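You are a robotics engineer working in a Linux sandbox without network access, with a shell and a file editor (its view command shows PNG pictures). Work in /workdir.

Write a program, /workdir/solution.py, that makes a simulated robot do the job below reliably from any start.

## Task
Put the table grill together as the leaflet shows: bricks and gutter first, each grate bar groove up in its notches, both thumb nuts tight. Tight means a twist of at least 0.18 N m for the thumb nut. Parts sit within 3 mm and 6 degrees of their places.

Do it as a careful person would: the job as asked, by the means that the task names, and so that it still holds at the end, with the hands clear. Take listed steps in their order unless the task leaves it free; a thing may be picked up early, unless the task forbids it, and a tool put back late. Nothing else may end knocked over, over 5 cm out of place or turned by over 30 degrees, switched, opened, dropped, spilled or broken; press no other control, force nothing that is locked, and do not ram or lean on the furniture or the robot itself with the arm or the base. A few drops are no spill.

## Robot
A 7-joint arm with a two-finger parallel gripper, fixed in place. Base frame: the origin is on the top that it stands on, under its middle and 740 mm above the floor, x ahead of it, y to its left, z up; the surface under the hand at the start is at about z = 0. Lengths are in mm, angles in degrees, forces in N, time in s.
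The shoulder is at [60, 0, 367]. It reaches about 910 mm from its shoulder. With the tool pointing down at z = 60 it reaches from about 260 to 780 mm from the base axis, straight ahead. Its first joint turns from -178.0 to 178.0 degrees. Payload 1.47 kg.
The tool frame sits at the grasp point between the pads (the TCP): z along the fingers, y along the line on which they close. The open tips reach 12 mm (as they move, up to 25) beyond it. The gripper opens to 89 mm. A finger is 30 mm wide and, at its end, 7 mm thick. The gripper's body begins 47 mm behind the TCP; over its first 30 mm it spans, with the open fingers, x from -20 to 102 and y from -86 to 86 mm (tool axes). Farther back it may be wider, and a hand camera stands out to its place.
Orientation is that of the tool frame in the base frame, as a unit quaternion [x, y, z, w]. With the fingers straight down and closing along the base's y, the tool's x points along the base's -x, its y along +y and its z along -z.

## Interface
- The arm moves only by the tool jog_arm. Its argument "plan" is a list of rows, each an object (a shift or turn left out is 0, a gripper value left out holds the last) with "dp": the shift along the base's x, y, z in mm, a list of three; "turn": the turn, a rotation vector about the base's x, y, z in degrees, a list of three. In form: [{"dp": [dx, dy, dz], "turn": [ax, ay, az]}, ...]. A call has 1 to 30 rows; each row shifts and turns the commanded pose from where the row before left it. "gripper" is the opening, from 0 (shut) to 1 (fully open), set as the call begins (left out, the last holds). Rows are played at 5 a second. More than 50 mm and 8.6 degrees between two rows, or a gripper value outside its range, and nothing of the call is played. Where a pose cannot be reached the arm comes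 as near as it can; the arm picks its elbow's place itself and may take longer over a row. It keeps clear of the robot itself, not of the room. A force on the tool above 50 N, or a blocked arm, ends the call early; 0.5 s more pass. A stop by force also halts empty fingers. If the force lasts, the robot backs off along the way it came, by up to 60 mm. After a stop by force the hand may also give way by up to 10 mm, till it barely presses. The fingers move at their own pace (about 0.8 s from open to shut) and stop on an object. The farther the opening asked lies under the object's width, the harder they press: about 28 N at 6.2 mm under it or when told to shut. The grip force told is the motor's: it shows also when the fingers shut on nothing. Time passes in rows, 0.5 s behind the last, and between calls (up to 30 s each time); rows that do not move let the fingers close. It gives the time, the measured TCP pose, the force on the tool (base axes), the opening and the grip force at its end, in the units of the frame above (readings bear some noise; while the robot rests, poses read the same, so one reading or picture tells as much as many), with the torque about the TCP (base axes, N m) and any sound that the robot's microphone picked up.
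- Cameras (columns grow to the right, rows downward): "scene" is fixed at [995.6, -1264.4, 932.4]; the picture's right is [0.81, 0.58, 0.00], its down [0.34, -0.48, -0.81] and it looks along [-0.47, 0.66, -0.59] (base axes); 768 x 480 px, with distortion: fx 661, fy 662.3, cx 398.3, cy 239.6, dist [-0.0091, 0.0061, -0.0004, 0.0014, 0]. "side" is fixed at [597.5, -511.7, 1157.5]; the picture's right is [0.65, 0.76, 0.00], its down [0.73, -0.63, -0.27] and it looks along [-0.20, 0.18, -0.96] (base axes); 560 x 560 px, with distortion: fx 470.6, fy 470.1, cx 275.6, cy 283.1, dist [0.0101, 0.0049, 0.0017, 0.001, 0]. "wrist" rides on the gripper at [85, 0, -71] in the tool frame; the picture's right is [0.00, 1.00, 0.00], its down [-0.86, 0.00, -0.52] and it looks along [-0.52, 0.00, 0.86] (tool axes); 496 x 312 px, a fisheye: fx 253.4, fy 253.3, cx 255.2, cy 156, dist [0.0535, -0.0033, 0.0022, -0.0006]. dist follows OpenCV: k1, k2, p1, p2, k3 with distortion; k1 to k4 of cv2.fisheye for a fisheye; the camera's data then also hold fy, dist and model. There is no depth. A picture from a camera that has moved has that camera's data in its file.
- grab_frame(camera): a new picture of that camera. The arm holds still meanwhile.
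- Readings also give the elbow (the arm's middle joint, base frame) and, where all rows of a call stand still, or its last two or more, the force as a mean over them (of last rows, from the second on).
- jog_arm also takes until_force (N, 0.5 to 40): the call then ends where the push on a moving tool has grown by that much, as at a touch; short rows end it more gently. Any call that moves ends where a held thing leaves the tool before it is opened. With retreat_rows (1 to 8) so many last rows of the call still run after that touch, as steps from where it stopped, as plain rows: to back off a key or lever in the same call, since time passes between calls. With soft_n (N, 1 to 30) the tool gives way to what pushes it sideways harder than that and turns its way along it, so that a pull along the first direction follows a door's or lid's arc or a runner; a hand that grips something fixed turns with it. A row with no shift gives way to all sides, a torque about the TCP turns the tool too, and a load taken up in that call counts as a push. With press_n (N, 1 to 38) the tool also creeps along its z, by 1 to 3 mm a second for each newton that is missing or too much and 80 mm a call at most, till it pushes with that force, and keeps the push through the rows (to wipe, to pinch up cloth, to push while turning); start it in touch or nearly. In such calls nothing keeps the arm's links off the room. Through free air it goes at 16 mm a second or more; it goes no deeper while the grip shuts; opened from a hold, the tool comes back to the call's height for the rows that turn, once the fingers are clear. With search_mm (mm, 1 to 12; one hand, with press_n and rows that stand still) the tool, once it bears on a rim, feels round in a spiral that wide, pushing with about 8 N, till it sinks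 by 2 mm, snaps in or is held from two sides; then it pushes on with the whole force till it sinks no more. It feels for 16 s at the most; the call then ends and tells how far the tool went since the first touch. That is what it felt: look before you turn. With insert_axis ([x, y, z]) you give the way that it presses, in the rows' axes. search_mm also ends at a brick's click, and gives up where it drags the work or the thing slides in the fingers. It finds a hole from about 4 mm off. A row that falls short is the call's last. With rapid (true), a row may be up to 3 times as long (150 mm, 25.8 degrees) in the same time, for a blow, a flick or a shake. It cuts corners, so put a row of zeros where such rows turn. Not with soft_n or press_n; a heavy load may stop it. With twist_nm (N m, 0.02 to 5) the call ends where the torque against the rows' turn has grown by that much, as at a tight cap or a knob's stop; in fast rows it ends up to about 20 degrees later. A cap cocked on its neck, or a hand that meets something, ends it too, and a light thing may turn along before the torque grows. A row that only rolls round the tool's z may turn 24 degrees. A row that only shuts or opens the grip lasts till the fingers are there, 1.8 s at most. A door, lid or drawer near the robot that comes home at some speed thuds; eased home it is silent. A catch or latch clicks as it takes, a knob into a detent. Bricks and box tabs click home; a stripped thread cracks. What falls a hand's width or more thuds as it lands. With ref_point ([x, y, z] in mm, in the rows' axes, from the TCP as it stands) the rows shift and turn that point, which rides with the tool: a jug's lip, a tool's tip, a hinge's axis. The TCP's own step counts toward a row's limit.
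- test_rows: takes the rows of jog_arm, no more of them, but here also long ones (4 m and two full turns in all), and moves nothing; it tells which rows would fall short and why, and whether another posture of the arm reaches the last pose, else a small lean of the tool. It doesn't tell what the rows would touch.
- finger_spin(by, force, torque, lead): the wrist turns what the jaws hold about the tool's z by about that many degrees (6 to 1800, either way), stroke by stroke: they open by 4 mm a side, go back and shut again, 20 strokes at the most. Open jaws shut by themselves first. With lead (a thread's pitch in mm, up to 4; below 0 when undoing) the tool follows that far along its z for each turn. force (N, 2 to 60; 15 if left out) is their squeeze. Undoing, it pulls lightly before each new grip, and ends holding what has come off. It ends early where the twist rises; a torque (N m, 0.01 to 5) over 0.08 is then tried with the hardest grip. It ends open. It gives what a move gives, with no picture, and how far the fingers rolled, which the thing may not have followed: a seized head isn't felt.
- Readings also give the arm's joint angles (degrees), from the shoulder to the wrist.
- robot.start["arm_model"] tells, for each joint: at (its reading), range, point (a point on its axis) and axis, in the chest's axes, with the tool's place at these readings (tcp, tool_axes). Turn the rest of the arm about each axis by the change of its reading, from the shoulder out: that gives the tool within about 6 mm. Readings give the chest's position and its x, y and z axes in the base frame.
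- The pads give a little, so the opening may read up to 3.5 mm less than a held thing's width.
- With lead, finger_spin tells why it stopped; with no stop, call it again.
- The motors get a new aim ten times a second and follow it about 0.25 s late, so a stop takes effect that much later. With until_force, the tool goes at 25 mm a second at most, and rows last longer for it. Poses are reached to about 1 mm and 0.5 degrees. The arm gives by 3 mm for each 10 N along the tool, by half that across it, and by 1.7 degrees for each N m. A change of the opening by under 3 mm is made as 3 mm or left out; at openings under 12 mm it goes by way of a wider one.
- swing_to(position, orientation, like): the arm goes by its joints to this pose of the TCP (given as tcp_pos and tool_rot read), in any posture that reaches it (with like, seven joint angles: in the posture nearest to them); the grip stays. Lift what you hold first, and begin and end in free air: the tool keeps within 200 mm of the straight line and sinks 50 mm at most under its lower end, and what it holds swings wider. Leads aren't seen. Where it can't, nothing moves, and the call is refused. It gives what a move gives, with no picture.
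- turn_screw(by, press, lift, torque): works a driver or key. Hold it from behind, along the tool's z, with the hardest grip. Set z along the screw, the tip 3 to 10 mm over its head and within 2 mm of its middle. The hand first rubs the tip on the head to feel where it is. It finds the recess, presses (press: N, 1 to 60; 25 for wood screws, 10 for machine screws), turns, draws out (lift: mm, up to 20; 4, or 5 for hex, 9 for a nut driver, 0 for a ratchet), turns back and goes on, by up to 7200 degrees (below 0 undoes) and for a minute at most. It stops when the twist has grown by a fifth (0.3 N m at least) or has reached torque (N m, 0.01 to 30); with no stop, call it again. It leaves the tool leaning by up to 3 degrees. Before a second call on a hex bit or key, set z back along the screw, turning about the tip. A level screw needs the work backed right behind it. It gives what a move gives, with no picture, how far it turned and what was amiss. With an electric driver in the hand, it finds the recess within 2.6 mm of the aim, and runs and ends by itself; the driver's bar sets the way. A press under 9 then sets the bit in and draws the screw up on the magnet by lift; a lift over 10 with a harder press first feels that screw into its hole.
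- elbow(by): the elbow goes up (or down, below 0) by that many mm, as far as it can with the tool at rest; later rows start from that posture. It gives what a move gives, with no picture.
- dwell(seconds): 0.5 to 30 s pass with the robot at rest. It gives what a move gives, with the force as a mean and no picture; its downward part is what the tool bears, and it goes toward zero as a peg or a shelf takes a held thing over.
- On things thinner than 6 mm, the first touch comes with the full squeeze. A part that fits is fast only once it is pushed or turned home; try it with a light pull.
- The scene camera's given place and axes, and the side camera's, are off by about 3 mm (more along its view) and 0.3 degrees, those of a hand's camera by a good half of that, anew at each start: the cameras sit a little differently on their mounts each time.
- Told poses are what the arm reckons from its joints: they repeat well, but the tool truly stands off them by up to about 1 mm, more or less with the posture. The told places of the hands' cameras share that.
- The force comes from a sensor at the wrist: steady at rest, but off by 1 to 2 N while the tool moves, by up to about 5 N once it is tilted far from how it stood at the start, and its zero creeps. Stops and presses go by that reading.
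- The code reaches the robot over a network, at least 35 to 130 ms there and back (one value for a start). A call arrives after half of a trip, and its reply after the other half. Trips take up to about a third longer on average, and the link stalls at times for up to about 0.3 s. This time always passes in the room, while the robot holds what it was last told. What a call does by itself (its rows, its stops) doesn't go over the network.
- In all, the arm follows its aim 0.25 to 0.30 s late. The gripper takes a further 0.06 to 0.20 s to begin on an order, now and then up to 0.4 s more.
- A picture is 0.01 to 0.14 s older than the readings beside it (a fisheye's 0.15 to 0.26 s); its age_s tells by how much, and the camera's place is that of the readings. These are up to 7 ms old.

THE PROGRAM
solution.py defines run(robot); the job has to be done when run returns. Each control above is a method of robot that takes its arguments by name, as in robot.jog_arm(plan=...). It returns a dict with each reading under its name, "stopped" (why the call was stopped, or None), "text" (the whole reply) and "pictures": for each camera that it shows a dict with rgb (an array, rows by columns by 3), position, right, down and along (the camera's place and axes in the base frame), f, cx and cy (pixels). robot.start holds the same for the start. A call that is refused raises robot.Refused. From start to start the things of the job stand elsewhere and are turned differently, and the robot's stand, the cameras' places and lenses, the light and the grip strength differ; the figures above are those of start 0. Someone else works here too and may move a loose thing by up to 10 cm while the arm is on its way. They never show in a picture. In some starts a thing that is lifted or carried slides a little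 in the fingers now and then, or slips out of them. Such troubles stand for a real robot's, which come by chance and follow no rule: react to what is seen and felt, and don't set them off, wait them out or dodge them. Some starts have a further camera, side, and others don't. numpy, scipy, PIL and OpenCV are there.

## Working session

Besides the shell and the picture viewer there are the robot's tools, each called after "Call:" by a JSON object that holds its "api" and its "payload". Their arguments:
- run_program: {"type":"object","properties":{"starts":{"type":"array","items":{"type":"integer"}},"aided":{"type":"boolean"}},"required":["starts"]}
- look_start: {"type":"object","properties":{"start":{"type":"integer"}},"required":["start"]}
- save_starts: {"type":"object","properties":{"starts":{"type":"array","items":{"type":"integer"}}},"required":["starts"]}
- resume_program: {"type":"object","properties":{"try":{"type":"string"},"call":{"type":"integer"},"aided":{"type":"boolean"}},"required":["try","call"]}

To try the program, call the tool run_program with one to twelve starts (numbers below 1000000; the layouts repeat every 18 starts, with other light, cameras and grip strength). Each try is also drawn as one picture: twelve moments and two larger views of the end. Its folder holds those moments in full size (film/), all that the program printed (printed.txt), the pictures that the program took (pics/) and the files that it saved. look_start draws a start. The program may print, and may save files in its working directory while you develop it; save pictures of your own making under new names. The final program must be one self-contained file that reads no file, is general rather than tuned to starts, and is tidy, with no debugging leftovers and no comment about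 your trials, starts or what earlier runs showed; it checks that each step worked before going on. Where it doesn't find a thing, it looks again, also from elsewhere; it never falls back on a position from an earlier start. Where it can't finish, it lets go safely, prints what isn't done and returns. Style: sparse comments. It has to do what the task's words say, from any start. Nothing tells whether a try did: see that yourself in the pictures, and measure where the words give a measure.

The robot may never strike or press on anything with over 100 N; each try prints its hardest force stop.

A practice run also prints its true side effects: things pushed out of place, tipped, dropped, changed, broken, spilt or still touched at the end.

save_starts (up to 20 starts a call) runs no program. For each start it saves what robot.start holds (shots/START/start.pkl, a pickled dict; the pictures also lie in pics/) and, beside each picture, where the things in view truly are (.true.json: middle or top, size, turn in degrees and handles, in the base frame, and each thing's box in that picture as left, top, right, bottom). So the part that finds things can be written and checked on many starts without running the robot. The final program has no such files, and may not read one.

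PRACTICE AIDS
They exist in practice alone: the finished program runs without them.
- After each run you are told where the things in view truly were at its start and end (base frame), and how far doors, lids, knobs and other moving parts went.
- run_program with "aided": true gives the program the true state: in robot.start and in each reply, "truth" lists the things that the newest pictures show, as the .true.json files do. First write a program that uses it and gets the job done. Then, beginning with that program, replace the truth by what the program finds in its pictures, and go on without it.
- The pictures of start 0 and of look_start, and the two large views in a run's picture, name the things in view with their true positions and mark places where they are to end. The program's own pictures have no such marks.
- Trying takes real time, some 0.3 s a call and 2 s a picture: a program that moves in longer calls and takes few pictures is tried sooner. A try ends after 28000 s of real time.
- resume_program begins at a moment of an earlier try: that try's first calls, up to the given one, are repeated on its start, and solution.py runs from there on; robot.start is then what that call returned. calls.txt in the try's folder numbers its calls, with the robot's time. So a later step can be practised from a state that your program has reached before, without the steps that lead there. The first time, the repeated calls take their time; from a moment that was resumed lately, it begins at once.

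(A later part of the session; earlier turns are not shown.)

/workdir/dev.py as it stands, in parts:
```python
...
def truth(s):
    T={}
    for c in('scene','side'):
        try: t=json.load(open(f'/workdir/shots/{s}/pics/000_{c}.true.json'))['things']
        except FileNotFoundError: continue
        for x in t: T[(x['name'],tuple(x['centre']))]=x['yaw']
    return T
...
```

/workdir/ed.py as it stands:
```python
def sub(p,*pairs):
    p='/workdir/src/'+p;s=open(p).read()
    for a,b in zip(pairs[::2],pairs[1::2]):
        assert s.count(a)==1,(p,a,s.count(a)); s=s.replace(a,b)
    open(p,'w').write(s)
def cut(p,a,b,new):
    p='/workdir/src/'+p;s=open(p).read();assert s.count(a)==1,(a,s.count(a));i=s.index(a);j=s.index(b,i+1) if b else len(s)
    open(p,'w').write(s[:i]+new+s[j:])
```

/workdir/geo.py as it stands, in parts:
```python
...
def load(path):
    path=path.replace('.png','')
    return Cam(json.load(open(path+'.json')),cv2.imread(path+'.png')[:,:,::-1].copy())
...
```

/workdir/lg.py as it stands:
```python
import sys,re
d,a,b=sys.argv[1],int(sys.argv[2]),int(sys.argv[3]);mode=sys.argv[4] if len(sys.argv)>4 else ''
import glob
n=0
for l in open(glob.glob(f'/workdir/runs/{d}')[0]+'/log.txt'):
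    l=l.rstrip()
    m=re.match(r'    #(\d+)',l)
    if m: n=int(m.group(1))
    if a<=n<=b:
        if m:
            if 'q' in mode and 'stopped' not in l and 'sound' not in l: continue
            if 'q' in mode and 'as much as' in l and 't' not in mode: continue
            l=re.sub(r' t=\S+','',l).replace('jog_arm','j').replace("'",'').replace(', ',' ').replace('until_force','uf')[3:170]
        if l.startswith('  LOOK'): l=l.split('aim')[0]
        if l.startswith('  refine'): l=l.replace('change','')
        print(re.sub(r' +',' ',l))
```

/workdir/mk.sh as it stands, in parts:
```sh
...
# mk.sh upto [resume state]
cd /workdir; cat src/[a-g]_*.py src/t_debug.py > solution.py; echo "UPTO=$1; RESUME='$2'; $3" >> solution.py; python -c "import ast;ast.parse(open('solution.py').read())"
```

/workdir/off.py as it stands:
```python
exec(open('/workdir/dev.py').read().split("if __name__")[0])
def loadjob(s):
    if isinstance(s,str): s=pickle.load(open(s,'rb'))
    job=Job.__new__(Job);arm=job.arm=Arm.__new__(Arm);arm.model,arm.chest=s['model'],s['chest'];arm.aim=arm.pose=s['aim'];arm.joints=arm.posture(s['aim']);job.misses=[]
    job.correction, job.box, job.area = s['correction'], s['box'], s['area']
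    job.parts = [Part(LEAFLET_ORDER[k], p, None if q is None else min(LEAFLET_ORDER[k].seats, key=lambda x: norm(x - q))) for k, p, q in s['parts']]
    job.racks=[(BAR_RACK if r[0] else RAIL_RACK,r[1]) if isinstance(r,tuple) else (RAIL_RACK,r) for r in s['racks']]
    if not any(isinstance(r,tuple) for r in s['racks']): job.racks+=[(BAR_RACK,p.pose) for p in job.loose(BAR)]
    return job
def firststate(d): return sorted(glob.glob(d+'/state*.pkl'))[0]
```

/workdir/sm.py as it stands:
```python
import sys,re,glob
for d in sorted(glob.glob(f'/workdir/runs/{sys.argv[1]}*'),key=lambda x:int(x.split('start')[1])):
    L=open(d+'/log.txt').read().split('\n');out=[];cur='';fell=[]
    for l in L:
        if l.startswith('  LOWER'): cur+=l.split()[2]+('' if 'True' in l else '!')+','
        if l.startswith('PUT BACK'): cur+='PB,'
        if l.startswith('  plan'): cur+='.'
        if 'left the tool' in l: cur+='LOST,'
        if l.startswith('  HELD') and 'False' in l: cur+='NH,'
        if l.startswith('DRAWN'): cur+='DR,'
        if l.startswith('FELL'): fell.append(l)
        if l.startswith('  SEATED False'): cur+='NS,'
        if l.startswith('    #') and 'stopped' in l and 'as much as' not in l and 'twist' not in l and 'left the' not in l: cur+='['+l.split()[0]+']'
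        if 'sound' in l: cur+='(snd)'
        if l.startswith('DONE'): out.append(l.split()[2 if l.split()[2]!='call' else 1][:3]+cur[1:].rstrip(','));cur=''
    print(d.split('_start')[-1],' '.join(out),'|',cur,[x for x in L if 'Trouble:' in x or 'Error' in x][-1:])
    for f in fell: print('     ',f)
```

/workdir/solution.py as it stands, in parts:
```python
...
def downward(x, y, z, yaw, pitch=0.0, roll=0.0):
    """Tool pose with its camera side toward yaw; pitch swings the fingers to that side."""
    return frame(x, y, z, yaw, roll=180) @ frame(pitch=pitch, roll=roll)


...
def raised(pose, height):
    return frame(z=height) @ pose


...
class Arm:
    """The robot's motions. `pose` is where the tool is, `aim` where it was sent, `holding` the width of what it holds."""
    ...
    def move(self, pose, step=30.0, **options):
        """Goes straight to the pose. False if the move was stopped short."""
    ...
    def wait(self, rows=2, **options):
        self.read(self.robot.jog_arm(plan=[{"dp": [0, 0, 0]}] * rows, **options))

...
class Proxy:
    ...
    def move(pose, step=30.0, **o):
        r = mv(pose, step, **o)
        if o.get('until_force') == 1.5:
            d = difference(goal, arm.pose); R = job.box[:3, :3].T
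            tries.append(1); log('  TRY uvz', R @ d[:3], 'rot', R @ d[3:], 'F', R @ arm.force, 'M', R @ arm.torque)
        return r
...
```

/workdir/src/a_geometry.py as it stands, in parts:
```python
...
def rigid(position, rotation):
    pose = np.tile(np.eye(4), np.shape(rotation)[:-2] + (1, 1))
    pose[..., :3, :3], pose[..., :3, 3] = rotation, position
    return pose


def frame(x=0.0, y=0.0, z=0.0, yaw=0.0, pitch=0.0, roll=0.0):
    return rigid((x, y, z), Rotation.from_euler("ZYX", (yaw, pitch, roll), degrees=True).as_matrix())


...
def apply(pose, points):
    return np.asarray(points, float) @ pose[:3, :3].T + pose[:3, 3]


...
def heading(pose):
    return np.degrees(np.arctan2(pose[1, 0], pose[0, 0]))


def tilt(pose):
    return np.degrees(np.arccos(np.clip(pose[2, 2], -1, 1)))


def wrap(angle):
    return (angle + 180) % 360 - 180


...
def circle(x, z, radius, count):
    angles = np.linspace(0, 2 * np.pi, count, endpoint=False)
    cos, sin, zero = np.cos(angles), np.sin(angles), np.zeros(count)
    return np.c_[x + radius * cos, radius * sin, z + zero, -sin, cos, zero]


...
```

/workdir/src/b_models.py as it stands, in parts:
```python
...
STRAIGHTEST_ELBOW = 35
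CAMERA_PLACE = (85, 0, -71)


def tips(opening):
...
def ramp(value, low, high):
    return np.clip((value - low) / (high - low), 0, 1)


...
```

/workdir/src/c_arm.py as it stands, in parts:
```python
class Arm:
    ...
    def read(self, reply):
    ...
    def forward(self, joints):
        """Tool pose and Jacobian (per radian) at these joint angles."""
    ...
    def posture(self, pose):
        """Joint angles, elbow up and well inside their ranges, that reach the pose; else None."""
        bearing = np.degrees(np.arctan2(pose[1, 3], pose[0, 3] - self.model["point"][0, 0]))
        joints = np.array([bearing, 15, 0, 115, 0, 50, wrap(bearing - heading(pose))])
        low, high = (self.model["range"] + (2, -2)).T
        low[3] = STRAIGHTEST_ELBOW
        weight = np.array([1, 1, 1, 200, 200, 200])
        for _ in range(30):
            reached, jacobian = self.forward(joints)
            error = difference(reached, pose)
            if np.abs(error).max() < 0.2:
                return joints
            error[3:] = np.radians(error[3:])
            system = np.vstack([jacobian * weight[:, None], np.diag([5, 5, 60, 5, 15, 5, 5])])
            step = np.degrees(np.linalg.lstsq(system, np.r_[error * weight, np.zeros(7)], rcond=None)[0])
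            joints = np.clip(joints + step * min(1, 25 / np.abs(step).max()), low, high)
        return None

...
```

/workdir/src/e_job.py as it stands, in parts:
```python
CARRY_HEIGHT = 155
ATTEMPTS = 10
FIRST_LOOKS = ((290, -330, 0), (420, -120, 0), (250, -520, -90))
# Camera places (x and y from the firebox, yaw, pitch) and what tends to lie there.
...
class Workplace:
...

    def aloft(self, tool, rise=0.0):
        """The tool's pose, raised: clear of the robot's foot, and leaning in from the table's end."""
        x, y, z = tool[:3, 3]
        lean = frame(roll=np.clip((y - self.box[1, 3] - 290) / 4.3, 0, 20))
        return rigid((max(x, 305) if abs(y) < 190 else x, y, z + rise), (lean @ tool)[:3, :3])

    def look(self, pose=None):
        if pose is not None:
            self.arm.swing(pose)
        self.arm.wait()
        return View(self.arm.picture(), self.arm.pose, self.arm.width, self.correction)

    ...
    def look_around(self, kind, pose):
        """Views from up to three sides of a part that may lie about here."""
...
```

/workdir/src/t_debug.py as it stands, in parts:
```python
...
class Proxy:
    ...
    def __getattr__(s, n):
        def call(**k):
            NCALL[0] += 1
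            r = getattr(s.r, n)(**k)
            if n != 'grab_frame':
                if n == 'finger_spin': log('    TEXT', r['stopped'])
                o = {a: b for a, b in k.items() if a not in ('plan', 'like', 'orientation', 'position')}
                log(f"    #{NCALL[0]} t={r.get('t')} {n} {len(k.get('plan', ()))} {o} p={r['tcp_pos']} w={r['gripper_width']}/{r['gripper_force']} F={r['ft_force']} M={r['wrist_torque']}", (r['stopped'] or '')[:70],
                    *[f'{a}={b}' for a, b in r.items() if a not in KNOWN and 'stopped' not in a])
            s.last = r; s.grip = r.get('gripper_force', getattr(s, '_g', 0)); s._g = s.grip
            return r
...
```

View /workdir/v/a.png

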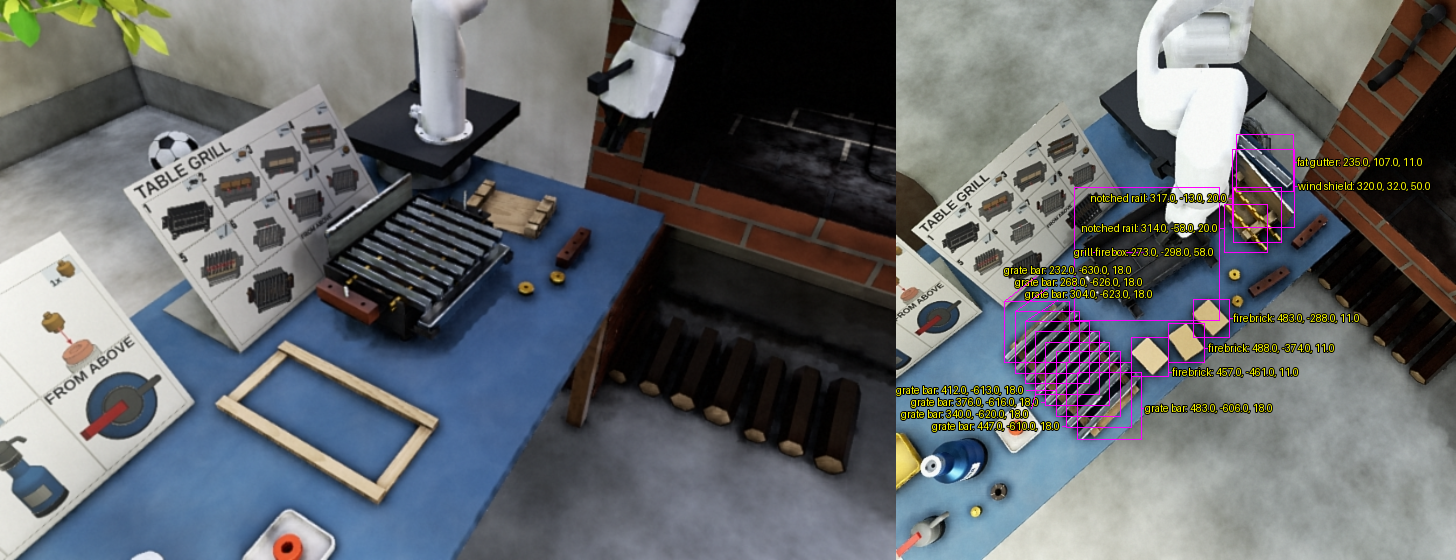

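```bash
cd /workdir; python - <<'EOF'
exec(open('/workdir/off.py').read())
job=loadjob('/workdir/runs/030_start29/state0530.pkl')
s=pickle.load(open('/workdir/runs/030_start29/state0530.pkl','rb'))
part=job.parts[s['fallen']]
tools=[]
def look(t):
    tools.append(t); job.arm.aim=t; return t
job.look=look; job.arm.grip=lambda o:None
job.look_around(part.kind,part.pose)
for t in tools: print(t[:3,3],heading(t),tilt(t),'wrist',apply(t,(0,0,-290))-job.box[:3,3]*(0,1,0))
j0,j1=job.arm.posture(tools[0]),job.arm.posture(tools[1])
for f in np.linspace(0,1,11):
    t=job.arm.forward(j0+f*(j1-j0))[0]; print(t[:3,3],apply(t,(0,0,-290))-job.box[:3,3])
m=job.arm.model
print(m['point']+job.arm.chest, m['tcp']+job.arm.chest)
j=json.load(open('/workdir/runs/030_start29/pics/584_wrist.json')); print(j)
EOF
grep -l "leant" runs/*/log.txt; grep -h "leant" runs/020*/log.txt | cut -c1-250
```

```text
[320.98 -78.58 234.65] -85.30228186737715 160.0 wrist [312.86 382.77 507.16]
[463.91 -74.31 234.65] -115.30228186737715 160.0 wrist [506.3  377.86 507.16]
[ 255.34 -195.53  234.65] 94.6977181326229 160.00000000000003 wrist [263.47  68.12 507.16]
[320.97 -78.55 234.65] [ 85.53 382.81 507.13]
[334.2  -78.68 240.01] [103.77 381.74 512.94]
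[347.89 -78.71 244.23] [122.49 380.77 517.5 ]
[361.95 -78.63 247.28] [141.59 379.91 520.8 ]
[376.31 -78.44 249.14] [161.   379.18 522.81]
[390.87 -78.11 249.78] [180.63 378.57 523.51]
[405.57 -77.65 249.21] [200.39 378.11 522.89]
[420.3  -77.04 247.41] [220.2  377.81 520.94]
[434.99 -76.29 244.38] [239.96 377.66 517.66]
[449.56 -75.38 240.12] [259.59 377.67 513.06]
[463.91 -74.31 234.65] [278.99 377.86 507.14]
[[  59.9    0.1  367. ]
 [  59.9    0.1  367. ]
 [   6.  -210.3  563.7]
 [  54.6 -205.   582.7]
 [ 374.7  -61.1  592.9]
 [ 374.7  -61.1  592.9]
 [ 438.8  -20.2  495.9]] [438.8 -20.2 346.1]
{'position': [326.0, -135.4, 330.7], 'right': [-0.9967, -0.0806, 0.0035], 'down': [-0.0784, 0.9778, 0.1944], 'along': [-0.0191, 0.1935, -0.9809], 'f': 253.4, 'cx': 255.2, 'cy': 156.0, 'fy': 253.3, 'dist': [0.0535, -0.0033, 0.0022, -0.0006], 'model': 'fisheye', 'age_s': 0.241}
runs/020_start2/log.txt
runs/024_start26/log.txt
runs/030_start29/log.txt
runs/030_start31/log.txt
    #366 t=542.9 swing_to 0 {} p=[444.4, 55.9, 188.1] w=38.0/0.0 F=[0.2, 0.4, -0.1] M=[-0.04, 0.03, -0.01] the arm was blocked; the commanded pose is no the wrist leant on something, up to 18 N= stops so far=1
```

```bash
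cd /workdir; grep -h -B3 -A2 "leant" runs/030_start31/log.txt runs/024_start26/log.txt | cut -c1-330; grep -h -E "FELL|PREPARED" runs/030_start31/log.txt; python - <<'EOF'
exec(open('/workdir/off.py').read())
for r in ('030_start31','020_start2','024_start26'):
    s=pickle.load(open(firststate('/workdir/runs/'+r),'rb')); print(r,s['box'][:3,3],s.get('area'))
EOF
```

```text
  LOOK 492 aim error [-0.41  0.63  0.28  0.31  0.18  0.07]
  refine handle share 0.79 change [-0.28  0.18  0.   -0.   -0.   -0.03] at [494.55  73.67   0.  ] -82.56
  THERE handle True
    #493 t=804.5 jog_arm 10 {'until_force': 5} p=[495.7, 72.7, 35.0] w=38.1/0.2 F=[0.1, 0.6, -0.9] M=[-0.09, 0.03, 0.0]  the forearm leant on something, up to 12 N=
    #494 t=806.1 jog_arm 3 {'gripper': 0.0} p=[495.4, 71.9, 35.2] w=24.1/26.2 F=[-0.3, 1.7, 3.9] M=[0.19, 0.09, -0.02]  the forearm leant on something, up to 10 N=
    #495 t=807.3 jog_arm 3 {} p=[493.6, 73.7, 57.4] w=24.1/25.8 F=[-0.1, 0.4, -1.4] M=[-0.06, 0.01, -0.01]  the forearm leant on something, up to 8 N=
    #496 t=808.9 jog_arm 5 {} p=[493.6, 74.2, 189.4] w=24.1/25.7 F=[-0.7, 1.2, -1.1] M=[-0.12, -0.07, -0.06] 
  HELD True
--
  search handle [1.36]
  refine handle share 0.97 change [ 0.42  0.24 -0.   -0.   -0.   -0.02] at [498.55  75.2   -0.  ] -93.08
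    #430 t=698.7 jog_arm 26 {'until_force': 8} p=[497.8, 75.4, 64.7] w=38.0/0.0 F=[-0.4, 0.2, 0.1] M=[-0.03, -0.05, 0.01] 
    #431 t=701.3 jog_arm 10 {'until_force': 5} p=[501.4, 73.3, 37.8] w=38.0/0.0 F=[-0.3, 0.1, 0.1] M=[-0.02, -0.04, 0.01]  the forearm leant on something, up to 20 N=
    #432 t=703.0 jog_arm 3 {'gripper': 0.0} p=[501.6, 73.0, 37.5] w=23.9/28.2 F=[-0.9, 0.7, 2.8] M=[0.17, 0.06, 0.04]  the forearm leant on something, up to 19 N=
    #433 t=704.0 jog_arm 2 {} p=[500.6, 73.6, 37.5] w=23.9/27.8 F=[-0.4, -0.2, 2.8] M=[0.11, -0.03, 0.02]  the forearm leant on something, up to 19 N=
  LOOK 434 aim error [ 2.05 -1.6   3.48  0.07 -0.25 -0.16]
  refine handle share 0.80 change [ 1.94  0.18 -0.37 -0.01  0.02  0.09] at [500.59  73.72   0.39] -93.33
  INHAND handle 0.80 grasp
    #435 t=705.3 jog_arm 3 {} p=[498.4, 75.4, 58.0] w=23.9/28.1 F=[-0.4, 0.3, -0.2] M=[-0.04, -0.04, 0.0]  the forearm leant on something, up to 17 N=
    #436 t=707.0 jog_arm 5 {} p=[498.4, 75.8, 189.9] w=23.9/28.3 F=[0.1, 0.7, -0.1] M=[-0.13, 0.02, 0.01] 
  HELD True
PREPARED call 42 [ 1.42  0.24  0.84 -0.23  0.3   0.17] [0, 0, 0, 0, 0, 0, 0]
030_start31 [ 253.64 -319.54    0.01] [[ 154.35  527.48]
 [-739.36  135.19]]
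020_start2 [ 235.81 -308.55   -0.  ] [[ 132.91  520.21]
 [-741.16  133.62]]
024_start26 [ 236.01 -315.4     0.01] [[ 137.62  513.26]
 [-728.22  131.19]]
```

```bash
cd /workdir; rm -f v/a.png; python - <<'EOF'
import cv2,glob,numpy as np,json,os
ims=[]
for s in range(18):
    p=f'/workdir/shots/{s}/pics/000_side.png'
    if not os.path.exists(p): continue
    j=json.load(open(p[:-4]+'.json')); im=cv2.imread(p)
    T=json.load(open(p[:-4]+'.true.json'))['things']; box=[t for t in T if 'firebox' in t['name']][0]['centre']
    R=np.array([j['right'],j['down'],j['along']]); P=np.array([box[0]+135,box[1]+401,470.])
    l=R@(P-j['position']); u,v=l[:2]/l[2]*j['f']+(j['cx'],j['cy'])
    print(s,box,j['position'],round(u),round(v),im.shape)
    im=cv2.copyMakeBorder(im,200,200,200,200,cv2.BORDER_CONSTANT); u,v=int(u)+200,int(v)+200
    cv2.circle(im,(u,v),2,(0,255,0),-1)
    c=cv2.resize((255*(im[v-90:v+60,u-60:u+90]/255)**0.6).astype('u1'),(300,300));cv2.putText(c,str(s),(5,20),0,0.7,(0,255,255),2);ims.append(c)
while len(ims)%5: ims.append(0*ims[0])
cv2.imwrite('/workdir/v/a.png',np.vstack([np.hstack(ims[i:i+5]) for i in range(0,len(ims),5)]))
EOF
```

```text
0 [273.0, -298.0, 58.0] [597.5, -511.7, 1157.5] 474 86 (560, 560, 3)
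1 [288.0, -323.0, 58.0] [917.4, -329.1, 1411.2] 495 193 (560, 560, 3)
2 [256.0, -311.0, 58.0] [762.8, -350.4, 1463.0] 508 145 (560, 560, 3)
3 [243.0, -357.0, 58.0] [780.8, -37.7, 1427.4] 479 357 (560, 560, 3)
4 [314.0, -294.0, 58.0] [796.5, -499.4, 1469.4] 487 55 (560, 560, 3)
5 [310.0, -313.0, 58.0] [691.4, -147.3, 1145.4] 495 363 (560, 560, 3)
6 [262.0, -315.0, 58.0] [711.2, -301.2, 1108.3] 553 207 (560, 560, 3)
7 [289.0, -312.0, 58.0] [590.7, -317.8, 1114.1] 516 154 (560, 560, 3)
8 [257.0, -318.0, 58.0] [551.1, -199.1, 1121.7] 509 402 (560, 560, 3)
9 [267.0, -287.0, 58.0] [692.1, -204.7, 1478.2] 522 323 (560, 560, 3)
10 [330.0, -292.0, 58.0] [718.5, -331.5, 1100.4] 533 167 (560, 560, 3)
11 [248.0, -364.0, 58.0] [556.2, -575.7, 1103.3] 398 -18 (560, 560, 3)
12 [267.0, -361.0, 58.0] [676.2, -209.6, 1076.6] 526 362 (560, 560, 3)
13 [274.0, -320.0, 58.0] [561.7, -234.8, 1175.8] 501 349 (560, 560, 3)
14 [278.0, -290.0, 58.0] [514.7, -473.5, 1108.4] 507 59 (560, 560, 3)
15 [255.0, -345.0, 58.0] [538.4, -442.9, 1125.3] 305 32 (560, 560, 3)
16 [258.0, -308.0, 58.0] [590.4, -41.3, 1069.2] 469 426 (560, 560, 3)
17 [275.0, -308.0, 58.0] [670.6, -371.1, 1099.4] 499 132 (560, 560, 3)
```

View /workdir/v/a.png

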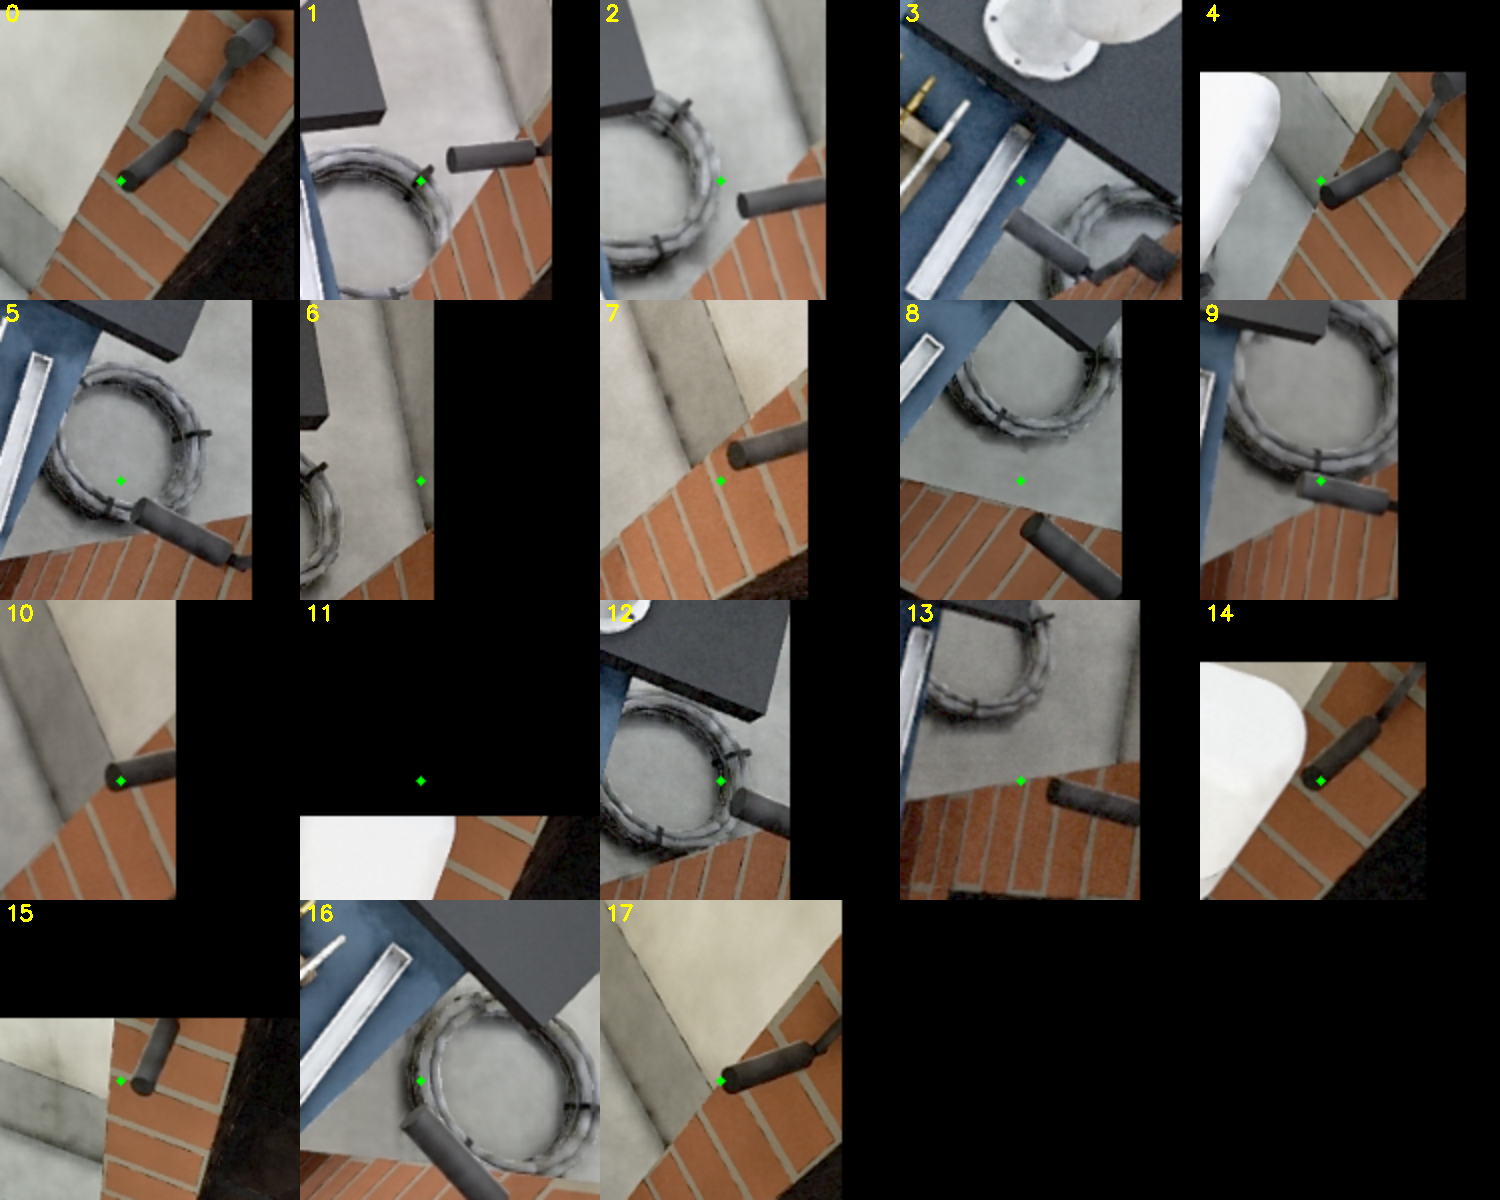

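```bash
cd /workdir; python - <<'EOF'
exec(open('/workdir/off.py').read())
tips_={0:(129,181),1:(452-300,159),2:(743-600,205),3:(1010-900,219),4:(1331-1200,195),5:(141,511-300),7:(738-600,456-300),8:(1034-900,526-300),9:(1301-1200,486-300),10:(113,777-600),12:(738-600,803-600),13:(1055-900,792-600),14:(1314-1200,779-600),15:(143,1085-900),16:(415-300,1121-900),17:(730-600,1080-900)}
for s,(cu,cv) in tips_.items():
    p=f'/workdir/shots/{s}/pics/000_side.png'
    j=json.load(open(p[:-4]+'.json'))
    T=json.load(open(p[:-4]+'.true.json'))['things']; box=[t for t in T if 'firebox' in t['name']][0]['centre']
    g=[t for t in T if 'gutter' in t['name']]
    R=np.array([j['right'],j['down'],j['along']]); P=np.array([box[0]+135,box[1]+401,470.])
    l=R@(P-j['position']); u,v=(l[:2]/l[2]*j['f']+(j['cx'],j['cy'])).astype(int)
    u+=cu/2-60; v+=cv/2-90
    d=R.T@np.r_[(u-j['cx'])/j['f'],(v-j['cy'])/j['f'],1]; Q=j['position']+d*(470-j['position'][2])/d[2]
    print(s,Q.round(),(Q-box).round()[:2],g and g[0]['centre'])
job=loadjob(firststate('/workdir/runs/030_start31'))
m=job.arm.model; print(m['at'],m['range'],m['axis'])
EOF
```

```text
0 [412. 108. 470.] [139. 406.] [235.0, 107.0, 11.0]
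1 [407. 107. 470.] [119. 430.] [292.0, 111.0, 11.0]
2 [413. 101. 470.] [157. 412.] [268.0, 108.0, 11.0]
3 [408.  54. 470.] [165. 411.] [255.0, 56.0, 11.0]
4 [463. 107. 470.] [149. 401.] [338.0, 99.0, 11.0]
5 [458. 108. 470.] [148. 421.] [302.0, 105.0, 11.0]
7 [410. 107. 470.] [121. 419.] [346.0, 82.0, 11.0]
8 [410. 107. 470.] [153. 425.] [336.0, 101.0, 11.0]
9 [409.  99. 470.] [142. 386.] [297.0, 107.0, 11.0]
10 [460. 105. 470.] [130. 397.] [349.0, 110.0, 11.0]
12 [413.  54. 470.] [146. 415.] [243.0, 25.0, 11.0]
13 [410. 107. 470.] [136. 427.] [274.0, 118.0, 11.0]
14 [409. 108. 470.] [131. 398.] [281.0, 89.0, 11.0]
15 [408.  60. 470.] [153. 405.] [345.0, 49.0, 11.0]
16 [414. 106. 470.] [156. 414.] [274.0, 100.0, 11.0]
17 [411. 101. 470.] [136. 409.] [303.0, 95.0, 11.0]
[-65.11 -18.84   4.91 126.45   1.68  72.26 119.08] [[-175.  175.]
 [-116.  118.]
 [-175.  175.]
 [  -3.  181.]
 [-175.  175.]
 [ -95.  178.]
 [-175.  175.]] [[ 0.    0.    1.  ]
 [ 0.91  0.42  0.  ]
 [-0.14  0.29  0.95]
 [ 0.87  0.49 -0.03]
 [ 0.46 -0.83 -0.3 ]
 [ 0.87  0.49  0.  ]
 [ 0.   -0.   -1.  ]]
```

```bash
cd /workdir; cat src/[a-c]_*.py > solution.py; cat >> solution.py <<'EOF'

def run(robot):
    np.set_printoptions(precision=0,suppress=True)
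    arm=Arm(robot)
    def show(tag,r=None): print(tag,arm.pose[:3,3],arm.joints,arm.stopped[:60], last[0].get('elbow'))
    last=[robot.start]; rd=arm.read
    def read(r): last[0]=r; rd(r)
    arm.read=read
    top=downward(500,-200,200,-90)
    for dj in (-45,-80):
        j=arm.posture(top); j[0]+=dj; j[2]-=dj
        arm.aim=top
        arm.read(robot.swing_to(position=top[:3,3].tolist(),like=j.tolist(),orientation=Rotation.from_matrix(top[:3,:3]).as_quat().tolist())); show('swing')
        arm.wait(); show('wait')
        arm.move(raised(top,-110),step=5,until_force=8); show('down')
        arm.wait(10); show('wait')
        arm.move(top); show('up')
EOF
```

```text
(no output)
```

Call:
{"api": "run_program", "payload": {"starts": [0]}}

```text
start 0: the program ran to its end; ended at 23 s after 10 calls; force stops 0; side effects: none; picture: runs/031_start0/film.png
truly, at the start (base frame, mm): grill firebox middle [273.0, -298.0, 58.0], turned 85.0 degrees; firebrick middle [457.0, -461.0, 11.0], turned -177.0 degrees; firebrick middle [488.0, -374.0, 11.0], turned 174.0 degrees; firebrick middle [483.0, -288.0, 11.0], turned -179.0 degrees; fat gutter middle [235.0, 107.0, 11.0], turned -177.0 degrees; notched rail middle [314.0, -58.0, 20.0], turned 176.0 degrees; notched rail middle [317.0, -13.0, 20.0], turned 176.0 degrees; wind shield middle [320.0, 32.0, 50.0], turned 176.0 degrees; grate bar middle [483.0, -606.0, 18.0], turned -175.0 degrees; grate bar middle [447.0, -610.0, 18.0], turned -175.0 degrees; grate bar middle [412.0, -613.0, 18.0], turned -175.0 degrees; grate bar middle [376.0, -616.0, 18.0], turned -175.0 degrees; grate bar middle [340.0, -620.0, 18.0], turned -175.0 degrees; grate bar middle [304.0, -623.0, 18.0], turned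 -175.0 degrees; grate bar middle [268.0, -626.0, 18.0], turned -175.0 degrees; grate bar middle [232.0, -630.0, 18.0], turned -175.0 degrees
truly, at the end (base frame, mm): grill firebox middle [273.0, -298.0, 58.0], turned 85.0 degrees; firebrick middle [457.0, -461.0, 11.0], turned -177.0 degrees; firebrick middle [488.0, -374.0, 11.0], turned 174.0 degrees; firebrick middle [483.0, -288.0, 11.0], turned -179.0 degrees; fat gutter middle [235.0, 107.0, 11.0], turned -177.0 degrees; notched rail middle [314.0, -58.0, 20.0], turned 176.0 degrees; notched rail middle [317.0, -13.0, 20.0], turned 176.0 degrees; wind shield middle [320.0, 32.0, 50.0], turned 176.0 degrees; grate bar middle [483.0, -606.0, 18.0], turned -175.0 degrees; grate bar middle [447.0, -610.0, 18.0], turned -175.0 degrees; grate bar middle [412.0, -613.0, 18.0], turned -175.0 degrees; grate bar middle [376.0, -616.0, 18.0], turned -175.0 degrees; grate bar middle [340.0, -620.0, 18.0], turned -175.0 degrees; grate bar middle [304.0, -623.0, 18.0], turned -175.0 degrees; grate bar middle [268.0, -626.0, 18.0], turned -175.0 degrees; grate bar middle [232.0, -630.0, 18.0], turned -175.0 degrees
swing [ 499. -200.  200.] [-60.  16.  37. 124. -13.  44.  75.]  [146.0, -88.0, 638.0]
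wait [ 500. -200.  200.] [-60.  16.  37. 124. -13.  44.  75.]  [147.0, -88.0, 638.0]
down [ 500. -200.   90.] [-53.  31.  27. 124. -27.  31.  85.]  [194.0, -136.9, 595.0]
wait [ 500. -200.   90.] [-53.  31.  27. 124. -27.  31.  85.]  [192.9, -135.9, 594.8]
up [ 500. -200.  200.] [-59.  15.  35. 124. -12.  44.  74.]  [146.9, -85.0, 638.9]
swing [ 500. -200.  200.] [-70.  18.  47. 123. -18.  46.  79.]  [139.1, -105.1, 634.0]
wait [ 500. -200.  200.] [-70.  18.  47. 123. -18.  46.  79.]  [139.1, -105.1, 634.0]
down [ 500. -200.   90.] [-60.  33.  34. 124. -34.  33.  89.]  [184.0, -153.9, 589.7]
wait [ 500. -200.   90.] [-60.  33.  34. 124. -34.  33.  90.]  [184.0, -153.9, 589.7]
up [ 499. -200.  200.] [-70.  18.  47. 124. -18.  45.  79.]  [139.0, -102.8, 635.0]
```

```bash
cd /workdir; cat > t.py <<'EOF'
from ed import *
cut('e_job.py','    def aloft(self, tool, rise=0.0):','    def look(self','''    def aloft(self, tool, rise=0.0):
        """The tool's pose, raised: clear of the robot's foot, and with the wrist leaning in from the table's end."""
        x, y, z = tool[:3, 3]
        _, aside, up = apply(tool, WRIST) - (x, y, z)
        allowed = np.arcsin(np.clip((self.box[1, 3] + HEADROOM - y) / np.hypot(aside, up), -0.5, 1))
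        lean = frame(roll=max(0, np.degrees(np.arctan2(aside, up) - allowed)))
        return rigid((max(x, 305) if abs(y) < 190 else x, y, z + rise), (lean @ tool)[:3, :3])

''')
sub('e_job.py','ATTEMPTS = 10\n','HEADROOM = 305  # how far to the left of the firebox the raised wrist is clear of the fireplace\nATTEMPTS = 10\n')
sub('b_models.py','CAMERA_PLACE = (85, 0, -71)\n','CAMERA_PLACE = (85, 0, -71)\nWRIST = (0, 0, -270)\n')
sub('c_arm.py','''        bearing = np.degrees(np.arctan2(pose[1, 3], pose[0, 3] - self.model["point"][0, 0]))
        joints = np.array([bearing, 15, 0, 115, 0, 50, wrap(bearing - heading(pose))])
''','''        x, y = pose[:2, 3]
        bearing = np.degrees(np.arctan2(y, x - self.model["point"][0, 0]))
        swivel = 48 * ramp(x, 350, 430) * ramp(y, -130, -50)  # keeps the forearm away from the fireplace
        joints = np.array([bearing - swivel, 15, swivel, 115, 0, 50, wrap(bearing - heading(pose))])
''')
sub('t_debug.py',"""F={r['ft_force']} M={r['wrist_torque']}", ""","""F={r['ft_force']} M={r['wrist_torque']}" + (f" J={np.round(r['joint angles']).astype(int)}" if n == 'swing_to' else ''), """)
EOF
python t.py; sed -i "s/if 'sound' in l: cur+='(snd)'/if 'leant' in l: cur+='(LEANT)'/" sm.py; python lg.py 030_start36 27 30 q | grep -v slide | awk 'NR==2 || NR%2==0' | cut -c1-120; grep -E "^(PREP|DONE|FELL|DRAWN|PUT)" runs/030_start36/log.txt | tr '\n' ';'; python lg.py 030_start36 440 500 q | cut -c1-150 | head -60
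```

```text
 search grate bar [0.89 0.88 0.83 0.67]
 refine grate bar share 0.06 [ 0.58 -0.02 -0. -0. 0. 0.01] at [ 554.06 -234.18 12. ] 90.02
 refine grate bar share 0.01 [-0.11 0.01 -0. -0. 0. 0.01] at [326.24 36.77 12. ] 175.77
 refine grate bar share 0.03 [ 0.31 -0. -0. -0. -0. 0.1 ] at [553.86 -83.02 12. ] 90.10
 refine grate bar share 0.25 [-0.07 0.03 -0. 0. -0. 0. ] at [510.46 141.91 12. ] 178.81
PREPARED call 45 [ 1.2  -0.34  4.96  0.04  0.16 -0.01] [0, 0, 0, 0, 0, 0, 0];DONE firebrick call 68 real 136;DONE firebrick call 91 real 173;DONE firebrick call 114 real 209;PUT BACK;DRAWN fat gutter;DONE fat gutter call 338 real 580;DONE notched rail call 379 real 646;DONE notched rail call 403 real 689;DONE grate bar call 426 real 729;DONE grate bar call 449 real 770;FELL 453 grate bar from [ 414. -613.   12.];DONE grate bar call 486 real 838;DONE grate bar call 511 real 879;DONE grate bar call 534 real 918;DONE grate bar call 557 real 956;DONE grate bar call 580 real 995;FELL 584 grate bar from [342.  58.  12.];DONE grate bar call 697 real 1239;FELL 724 wind shield from [ 168. -288.   65.]; TRY uvz [-0.24 -0.5 1.81] rot [ 0.3 0.06 -0.1 ] F [-0.06 -0.41 0. ] M [ 0.1 -0.05 -0.03]
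 LOWER True 1
 LOOK 449 
 refine grate bar share 0.79 [ 0.6 0.14 0.33 0. -0.02 -0.07] at [ 264.86 -372.76 84.39] 174.47
 SEATED True
DONE grate bar call 449 real 770
 plan grate bar grip 0 take psi -85 give psi 175
 LOOK 453 
 search grate bar [1.07 0.39]
 refine grate bar share 0.66 [-3.96 -0.55 0. 0. -0. 0.17] at [ 411.3 -612.79 12. ] -84.62
 slide 16.00
 refine grate bar share 0.16 [ 0.37 0. 0. -0. -0. -0. ] at [ 412.84 -629.09 12. ] -84.62
 refine grate bar share 0.02 [-0.18 0.68 -0. -0. 0. 0.03] at [ 394.87 -614.45 12. ] -84.75
 slide 20.00
 refine grate bar share 0.67 [-0.6 0.02 0. -0. 0. -0. ] at [ 396.66 -633.77 12. ] -84.75
 search grate bar [1.28 1.22 1.08 1.07 0.69]
 refine grate bar share 0.01 [ 1.02 -0.73 -0. -0. -0. 0.22] at [ 375.57 -623.77 12. ] -84.56
 slide 0.00
 refine grate bar share 0.01 [ 0.16 -0.01 -0. -0. -0. -0.01] at [ 375.58 -623.92 12. ] -84.58
 refine grate bar share 0.66 [-3.96 -0.55 0. 0. -0. 0.17] at [ 411.3 -612.79 12. ] -84.62
 slide 16.00
 refine grate bar share 0.16 [ 0.37 0. 0. -0. -0. -0. ] at [ 412.84 -629.09 12. ] -84.62
FELL 453 grate bar from [ 414. -613. 12.]
 LOOK 457 
 LOOK 460 
 LOOK 463 
 discover [0.65 0.65 0.63 0.6 0.59 0.59 0.59 0.55 0.55 0.53]
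 settle 0.75
SIGHT grate bar True [457, 460, 463] [ 411.7 -612.2 22.6] h 95 tilt 10 y_z -0.17 true ([412.0, -613.0, 18.0], -175.0, 0)
SETTLED True False
 plan grate bar grip 0 take psi -85 give psi 175
 LOOK 467 
 search grate bar [1.13 0.37]
 refine grate bar share 0.44 [-1.21 0.21 0. 0. -0. -0.12] at [ 411.83 -612.96 12. ] -84.78
 slide 1.00
 refine grate bar share 0.44 [-0.69 -0.01 0. 0. 0. 0.01] at [ 411.84 -613.27 12. ] -84.77
 refine grate bar share 0.03 [ 0.26 1.26 -0. -0. 0. -0.07] at [ 395.01 -612.33 12. ] -84.73
 slide 5.00
 refine grate bar share 0.03 [ 0.03 -0. -0. -0. 0. -0. ] at [ 395.47 -617.34 12. ] -84.74
 LOOK 470 
 refine grate bar share 0.92 [-0.02 0.02 0. -0. -0. 0.04] at [ 411.86 -613.25 12. ] -84.73
 THERE grate bar True
 HELD True
 LOOK 477 
 TRUE in hand grate bar [ 0.12 -0.2 28.3 ] yaw 0 tilt 0
 refine grate bar share 0.33 [ 0. -0.02 -0.58 0. 0.02 0. ] at [ 268.17 -342.76 160.58] 174.84
 INHAND grate bar 0 lifted
 refine box share 0.67 [ 0.06 -0.13 0. 0. -0. 0.04] at [ 252.82 -296.06 0.06] 84.58
 TRY uvz [-0.66 -0.2 0.42] rot [0.11 0.24 0.26] F [-0.91 0.11 -0. ] M [-0.04 -0.15 0. ]
 LOWER True 1
 LOOK 486 
 refine grate bar share 0.73 [-0.03 0.65 0.49 0. 0.01 0.23] at [ 268.3 -343.46 84.55] 174.77
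 SEATED True
DONE grate bar call 486 real 838
 plan grate bar grip 0 take psi -85 give psi -5
 LOOK 490 
 search grate bar [1.09 0.46 0.43]
 refine grate bar share 0.80 [-2.26 -0.84 0. 0. 0. -0.14] at [ 339.99 -619.22 12. ] -84.79
 slide 1.00
 refine grate bar share 0.79 [-0.98 -0.01 0. 0. 0. -0.01] at [ 339.98 -619.24 12. ] -84.80
```

```bash
cd /workdir; rm -f v/a.png; python dev.py 030_start36 n 27 453 724 3; grep -h PREPARED runs/030*/log.txt; python lg.py 030_start36 26 27 q | head -1;  awk '/LOOK 27 /,/LOOK 30 /' runs/030_start36/log.txt | grep -v "#" | cut -c1-130 | sed 's/change.*at//' | paste - - - | cut -c1-200
```

```text
PREPARED call 24 [ 1.52  0.14  0.31 -0.05 -0.1  -0.16] [0, 0, 0, 0, 0, 0, 0]
PREPARED call 24 [ 0.31 -0.03  1.08 -0.04  0.32 -0.32] [0, 0, 0, 0, 0, 0, 0]
PREPARED call 24 [ 0.94  0.34  1.46  0.01 -0.02  0.22] [0, 0, 0, 0, 0, 0, 0]
PREPARED call 42 [ 1.42  0.24  0.84 -0.23  0.3   0.17] [0, 0, 0, 0, 0, 0, 0]
PREPARED call 24 [ 0.89 -1.17 -0.06  0.02  0.1  -0.16] [0, 0, 0, 0, 0, 0, 0]
PREPARED call 45 [ 1.2  -0.34  4.96  0.04  0.16 -0.01] [0, 0, 0, 0, 0, 0, 0]
PREPARED call 24 [ 1.43 -1.22  2.11 -0.02  0.03  0.16] [0, 0, 0, 0, 0, 0, 0]
PREPARED call 24 [ 1.42  1.97  1.8   0.05 -0.04 -0.02] [0, 0, 0, 0, 0, 0, 0]
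 LOOK 27 
  LOOK 27 aim error [ 0.42  0.12  0.29 -0.19 -0.01 -0.08]	  search grate bar [1.23 1.17 1.15 1.14 1.12 1.11 1.09 1.01 0.81 0.74 0.61 0.6 ]	  refine grate bar share 0.74  [ 232.13 -629.32   12.  ] 95.3
  slide 0.00	  refine grate bar share 0.74  [ 232.12 -629.32   12.  ] 95.38	  refine grate bar share 0.69  [ 266.15 -626.22   12.  ] 95.43
  slide -1.00	  refine grate bar share 0.69  [ 266.1  -626.32   12.  ] 95.36	  refine grate bar share 0.63  [ 448.31 -608.95   12.  ] 95.25
  slide -1.00	  refine grate bar share 0.61  [ 448.39 -609.05   12.  ] 95.22	  refine grate bar share 0.44  [ 413.58 -612.27   12.  ] 94.77
  slide -0.00	  refine grate bar share 0.51  [ 414.21 -612.68   12.  ] 95.22	  refine grate bar share 0.46  [ 303.79 -622.66   12.  ] 95.27
  slide 0.00	  refine grate bar share 0.46  [ 303.78 -622.61   12.  ] 95.27	  refine grate bar share 0.56  [ 339.04 -618.95   12.  ] 95.36
  slide -2.00	  refine grate bar share 0.56  [ 339.04 -619.4    12.  ] 95.35	  refine grate bar share 0.38  [ 376.84 -615.26   12.  ] 95.25
  slide -1.00	  refine grate bar share 0.42  [ 376.9  -615.37   12.  ] 95.21	  refine grate bar share 0.69  [ 482.65 -605.57   12.  ] 95.76
  slide -1.00	  refine grate bar share 0.68  [ 482.67 -605.67   12.  ] 95.75	  refine grate bar share 0.00  [ 536.42 -661.     12.  ] 89.95
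  slide 4.00	  refine grate bar share 0.07  [ 536.43 -656.34   12.  ] 89.96	  refine grate bar share 0.34  [ 124.15 -561.69   12.  ] 95.84
  slide 6.00	  refine grate bar share 0.04  [ 123.55 -556.07   12.  ] 95.92	  refine grate bar share 0.23  [ 465.29 -613.28   12.  ] 81.96
  slide 4.00	  refine grate bar share 0.45  [ 466.03 -608.82   12.  ] 82.18	  refine grate bar share 0.26  [ 248.31 -632.31   12.  ] 81.97
  slide 8.00	  refine grate bar share 0.40  [ 248.76 -623.82   12.  ] 82.78	  LOOK 30 aim error [-0.49 -0.49 -0.41  0.11  0.08  0.02]
```

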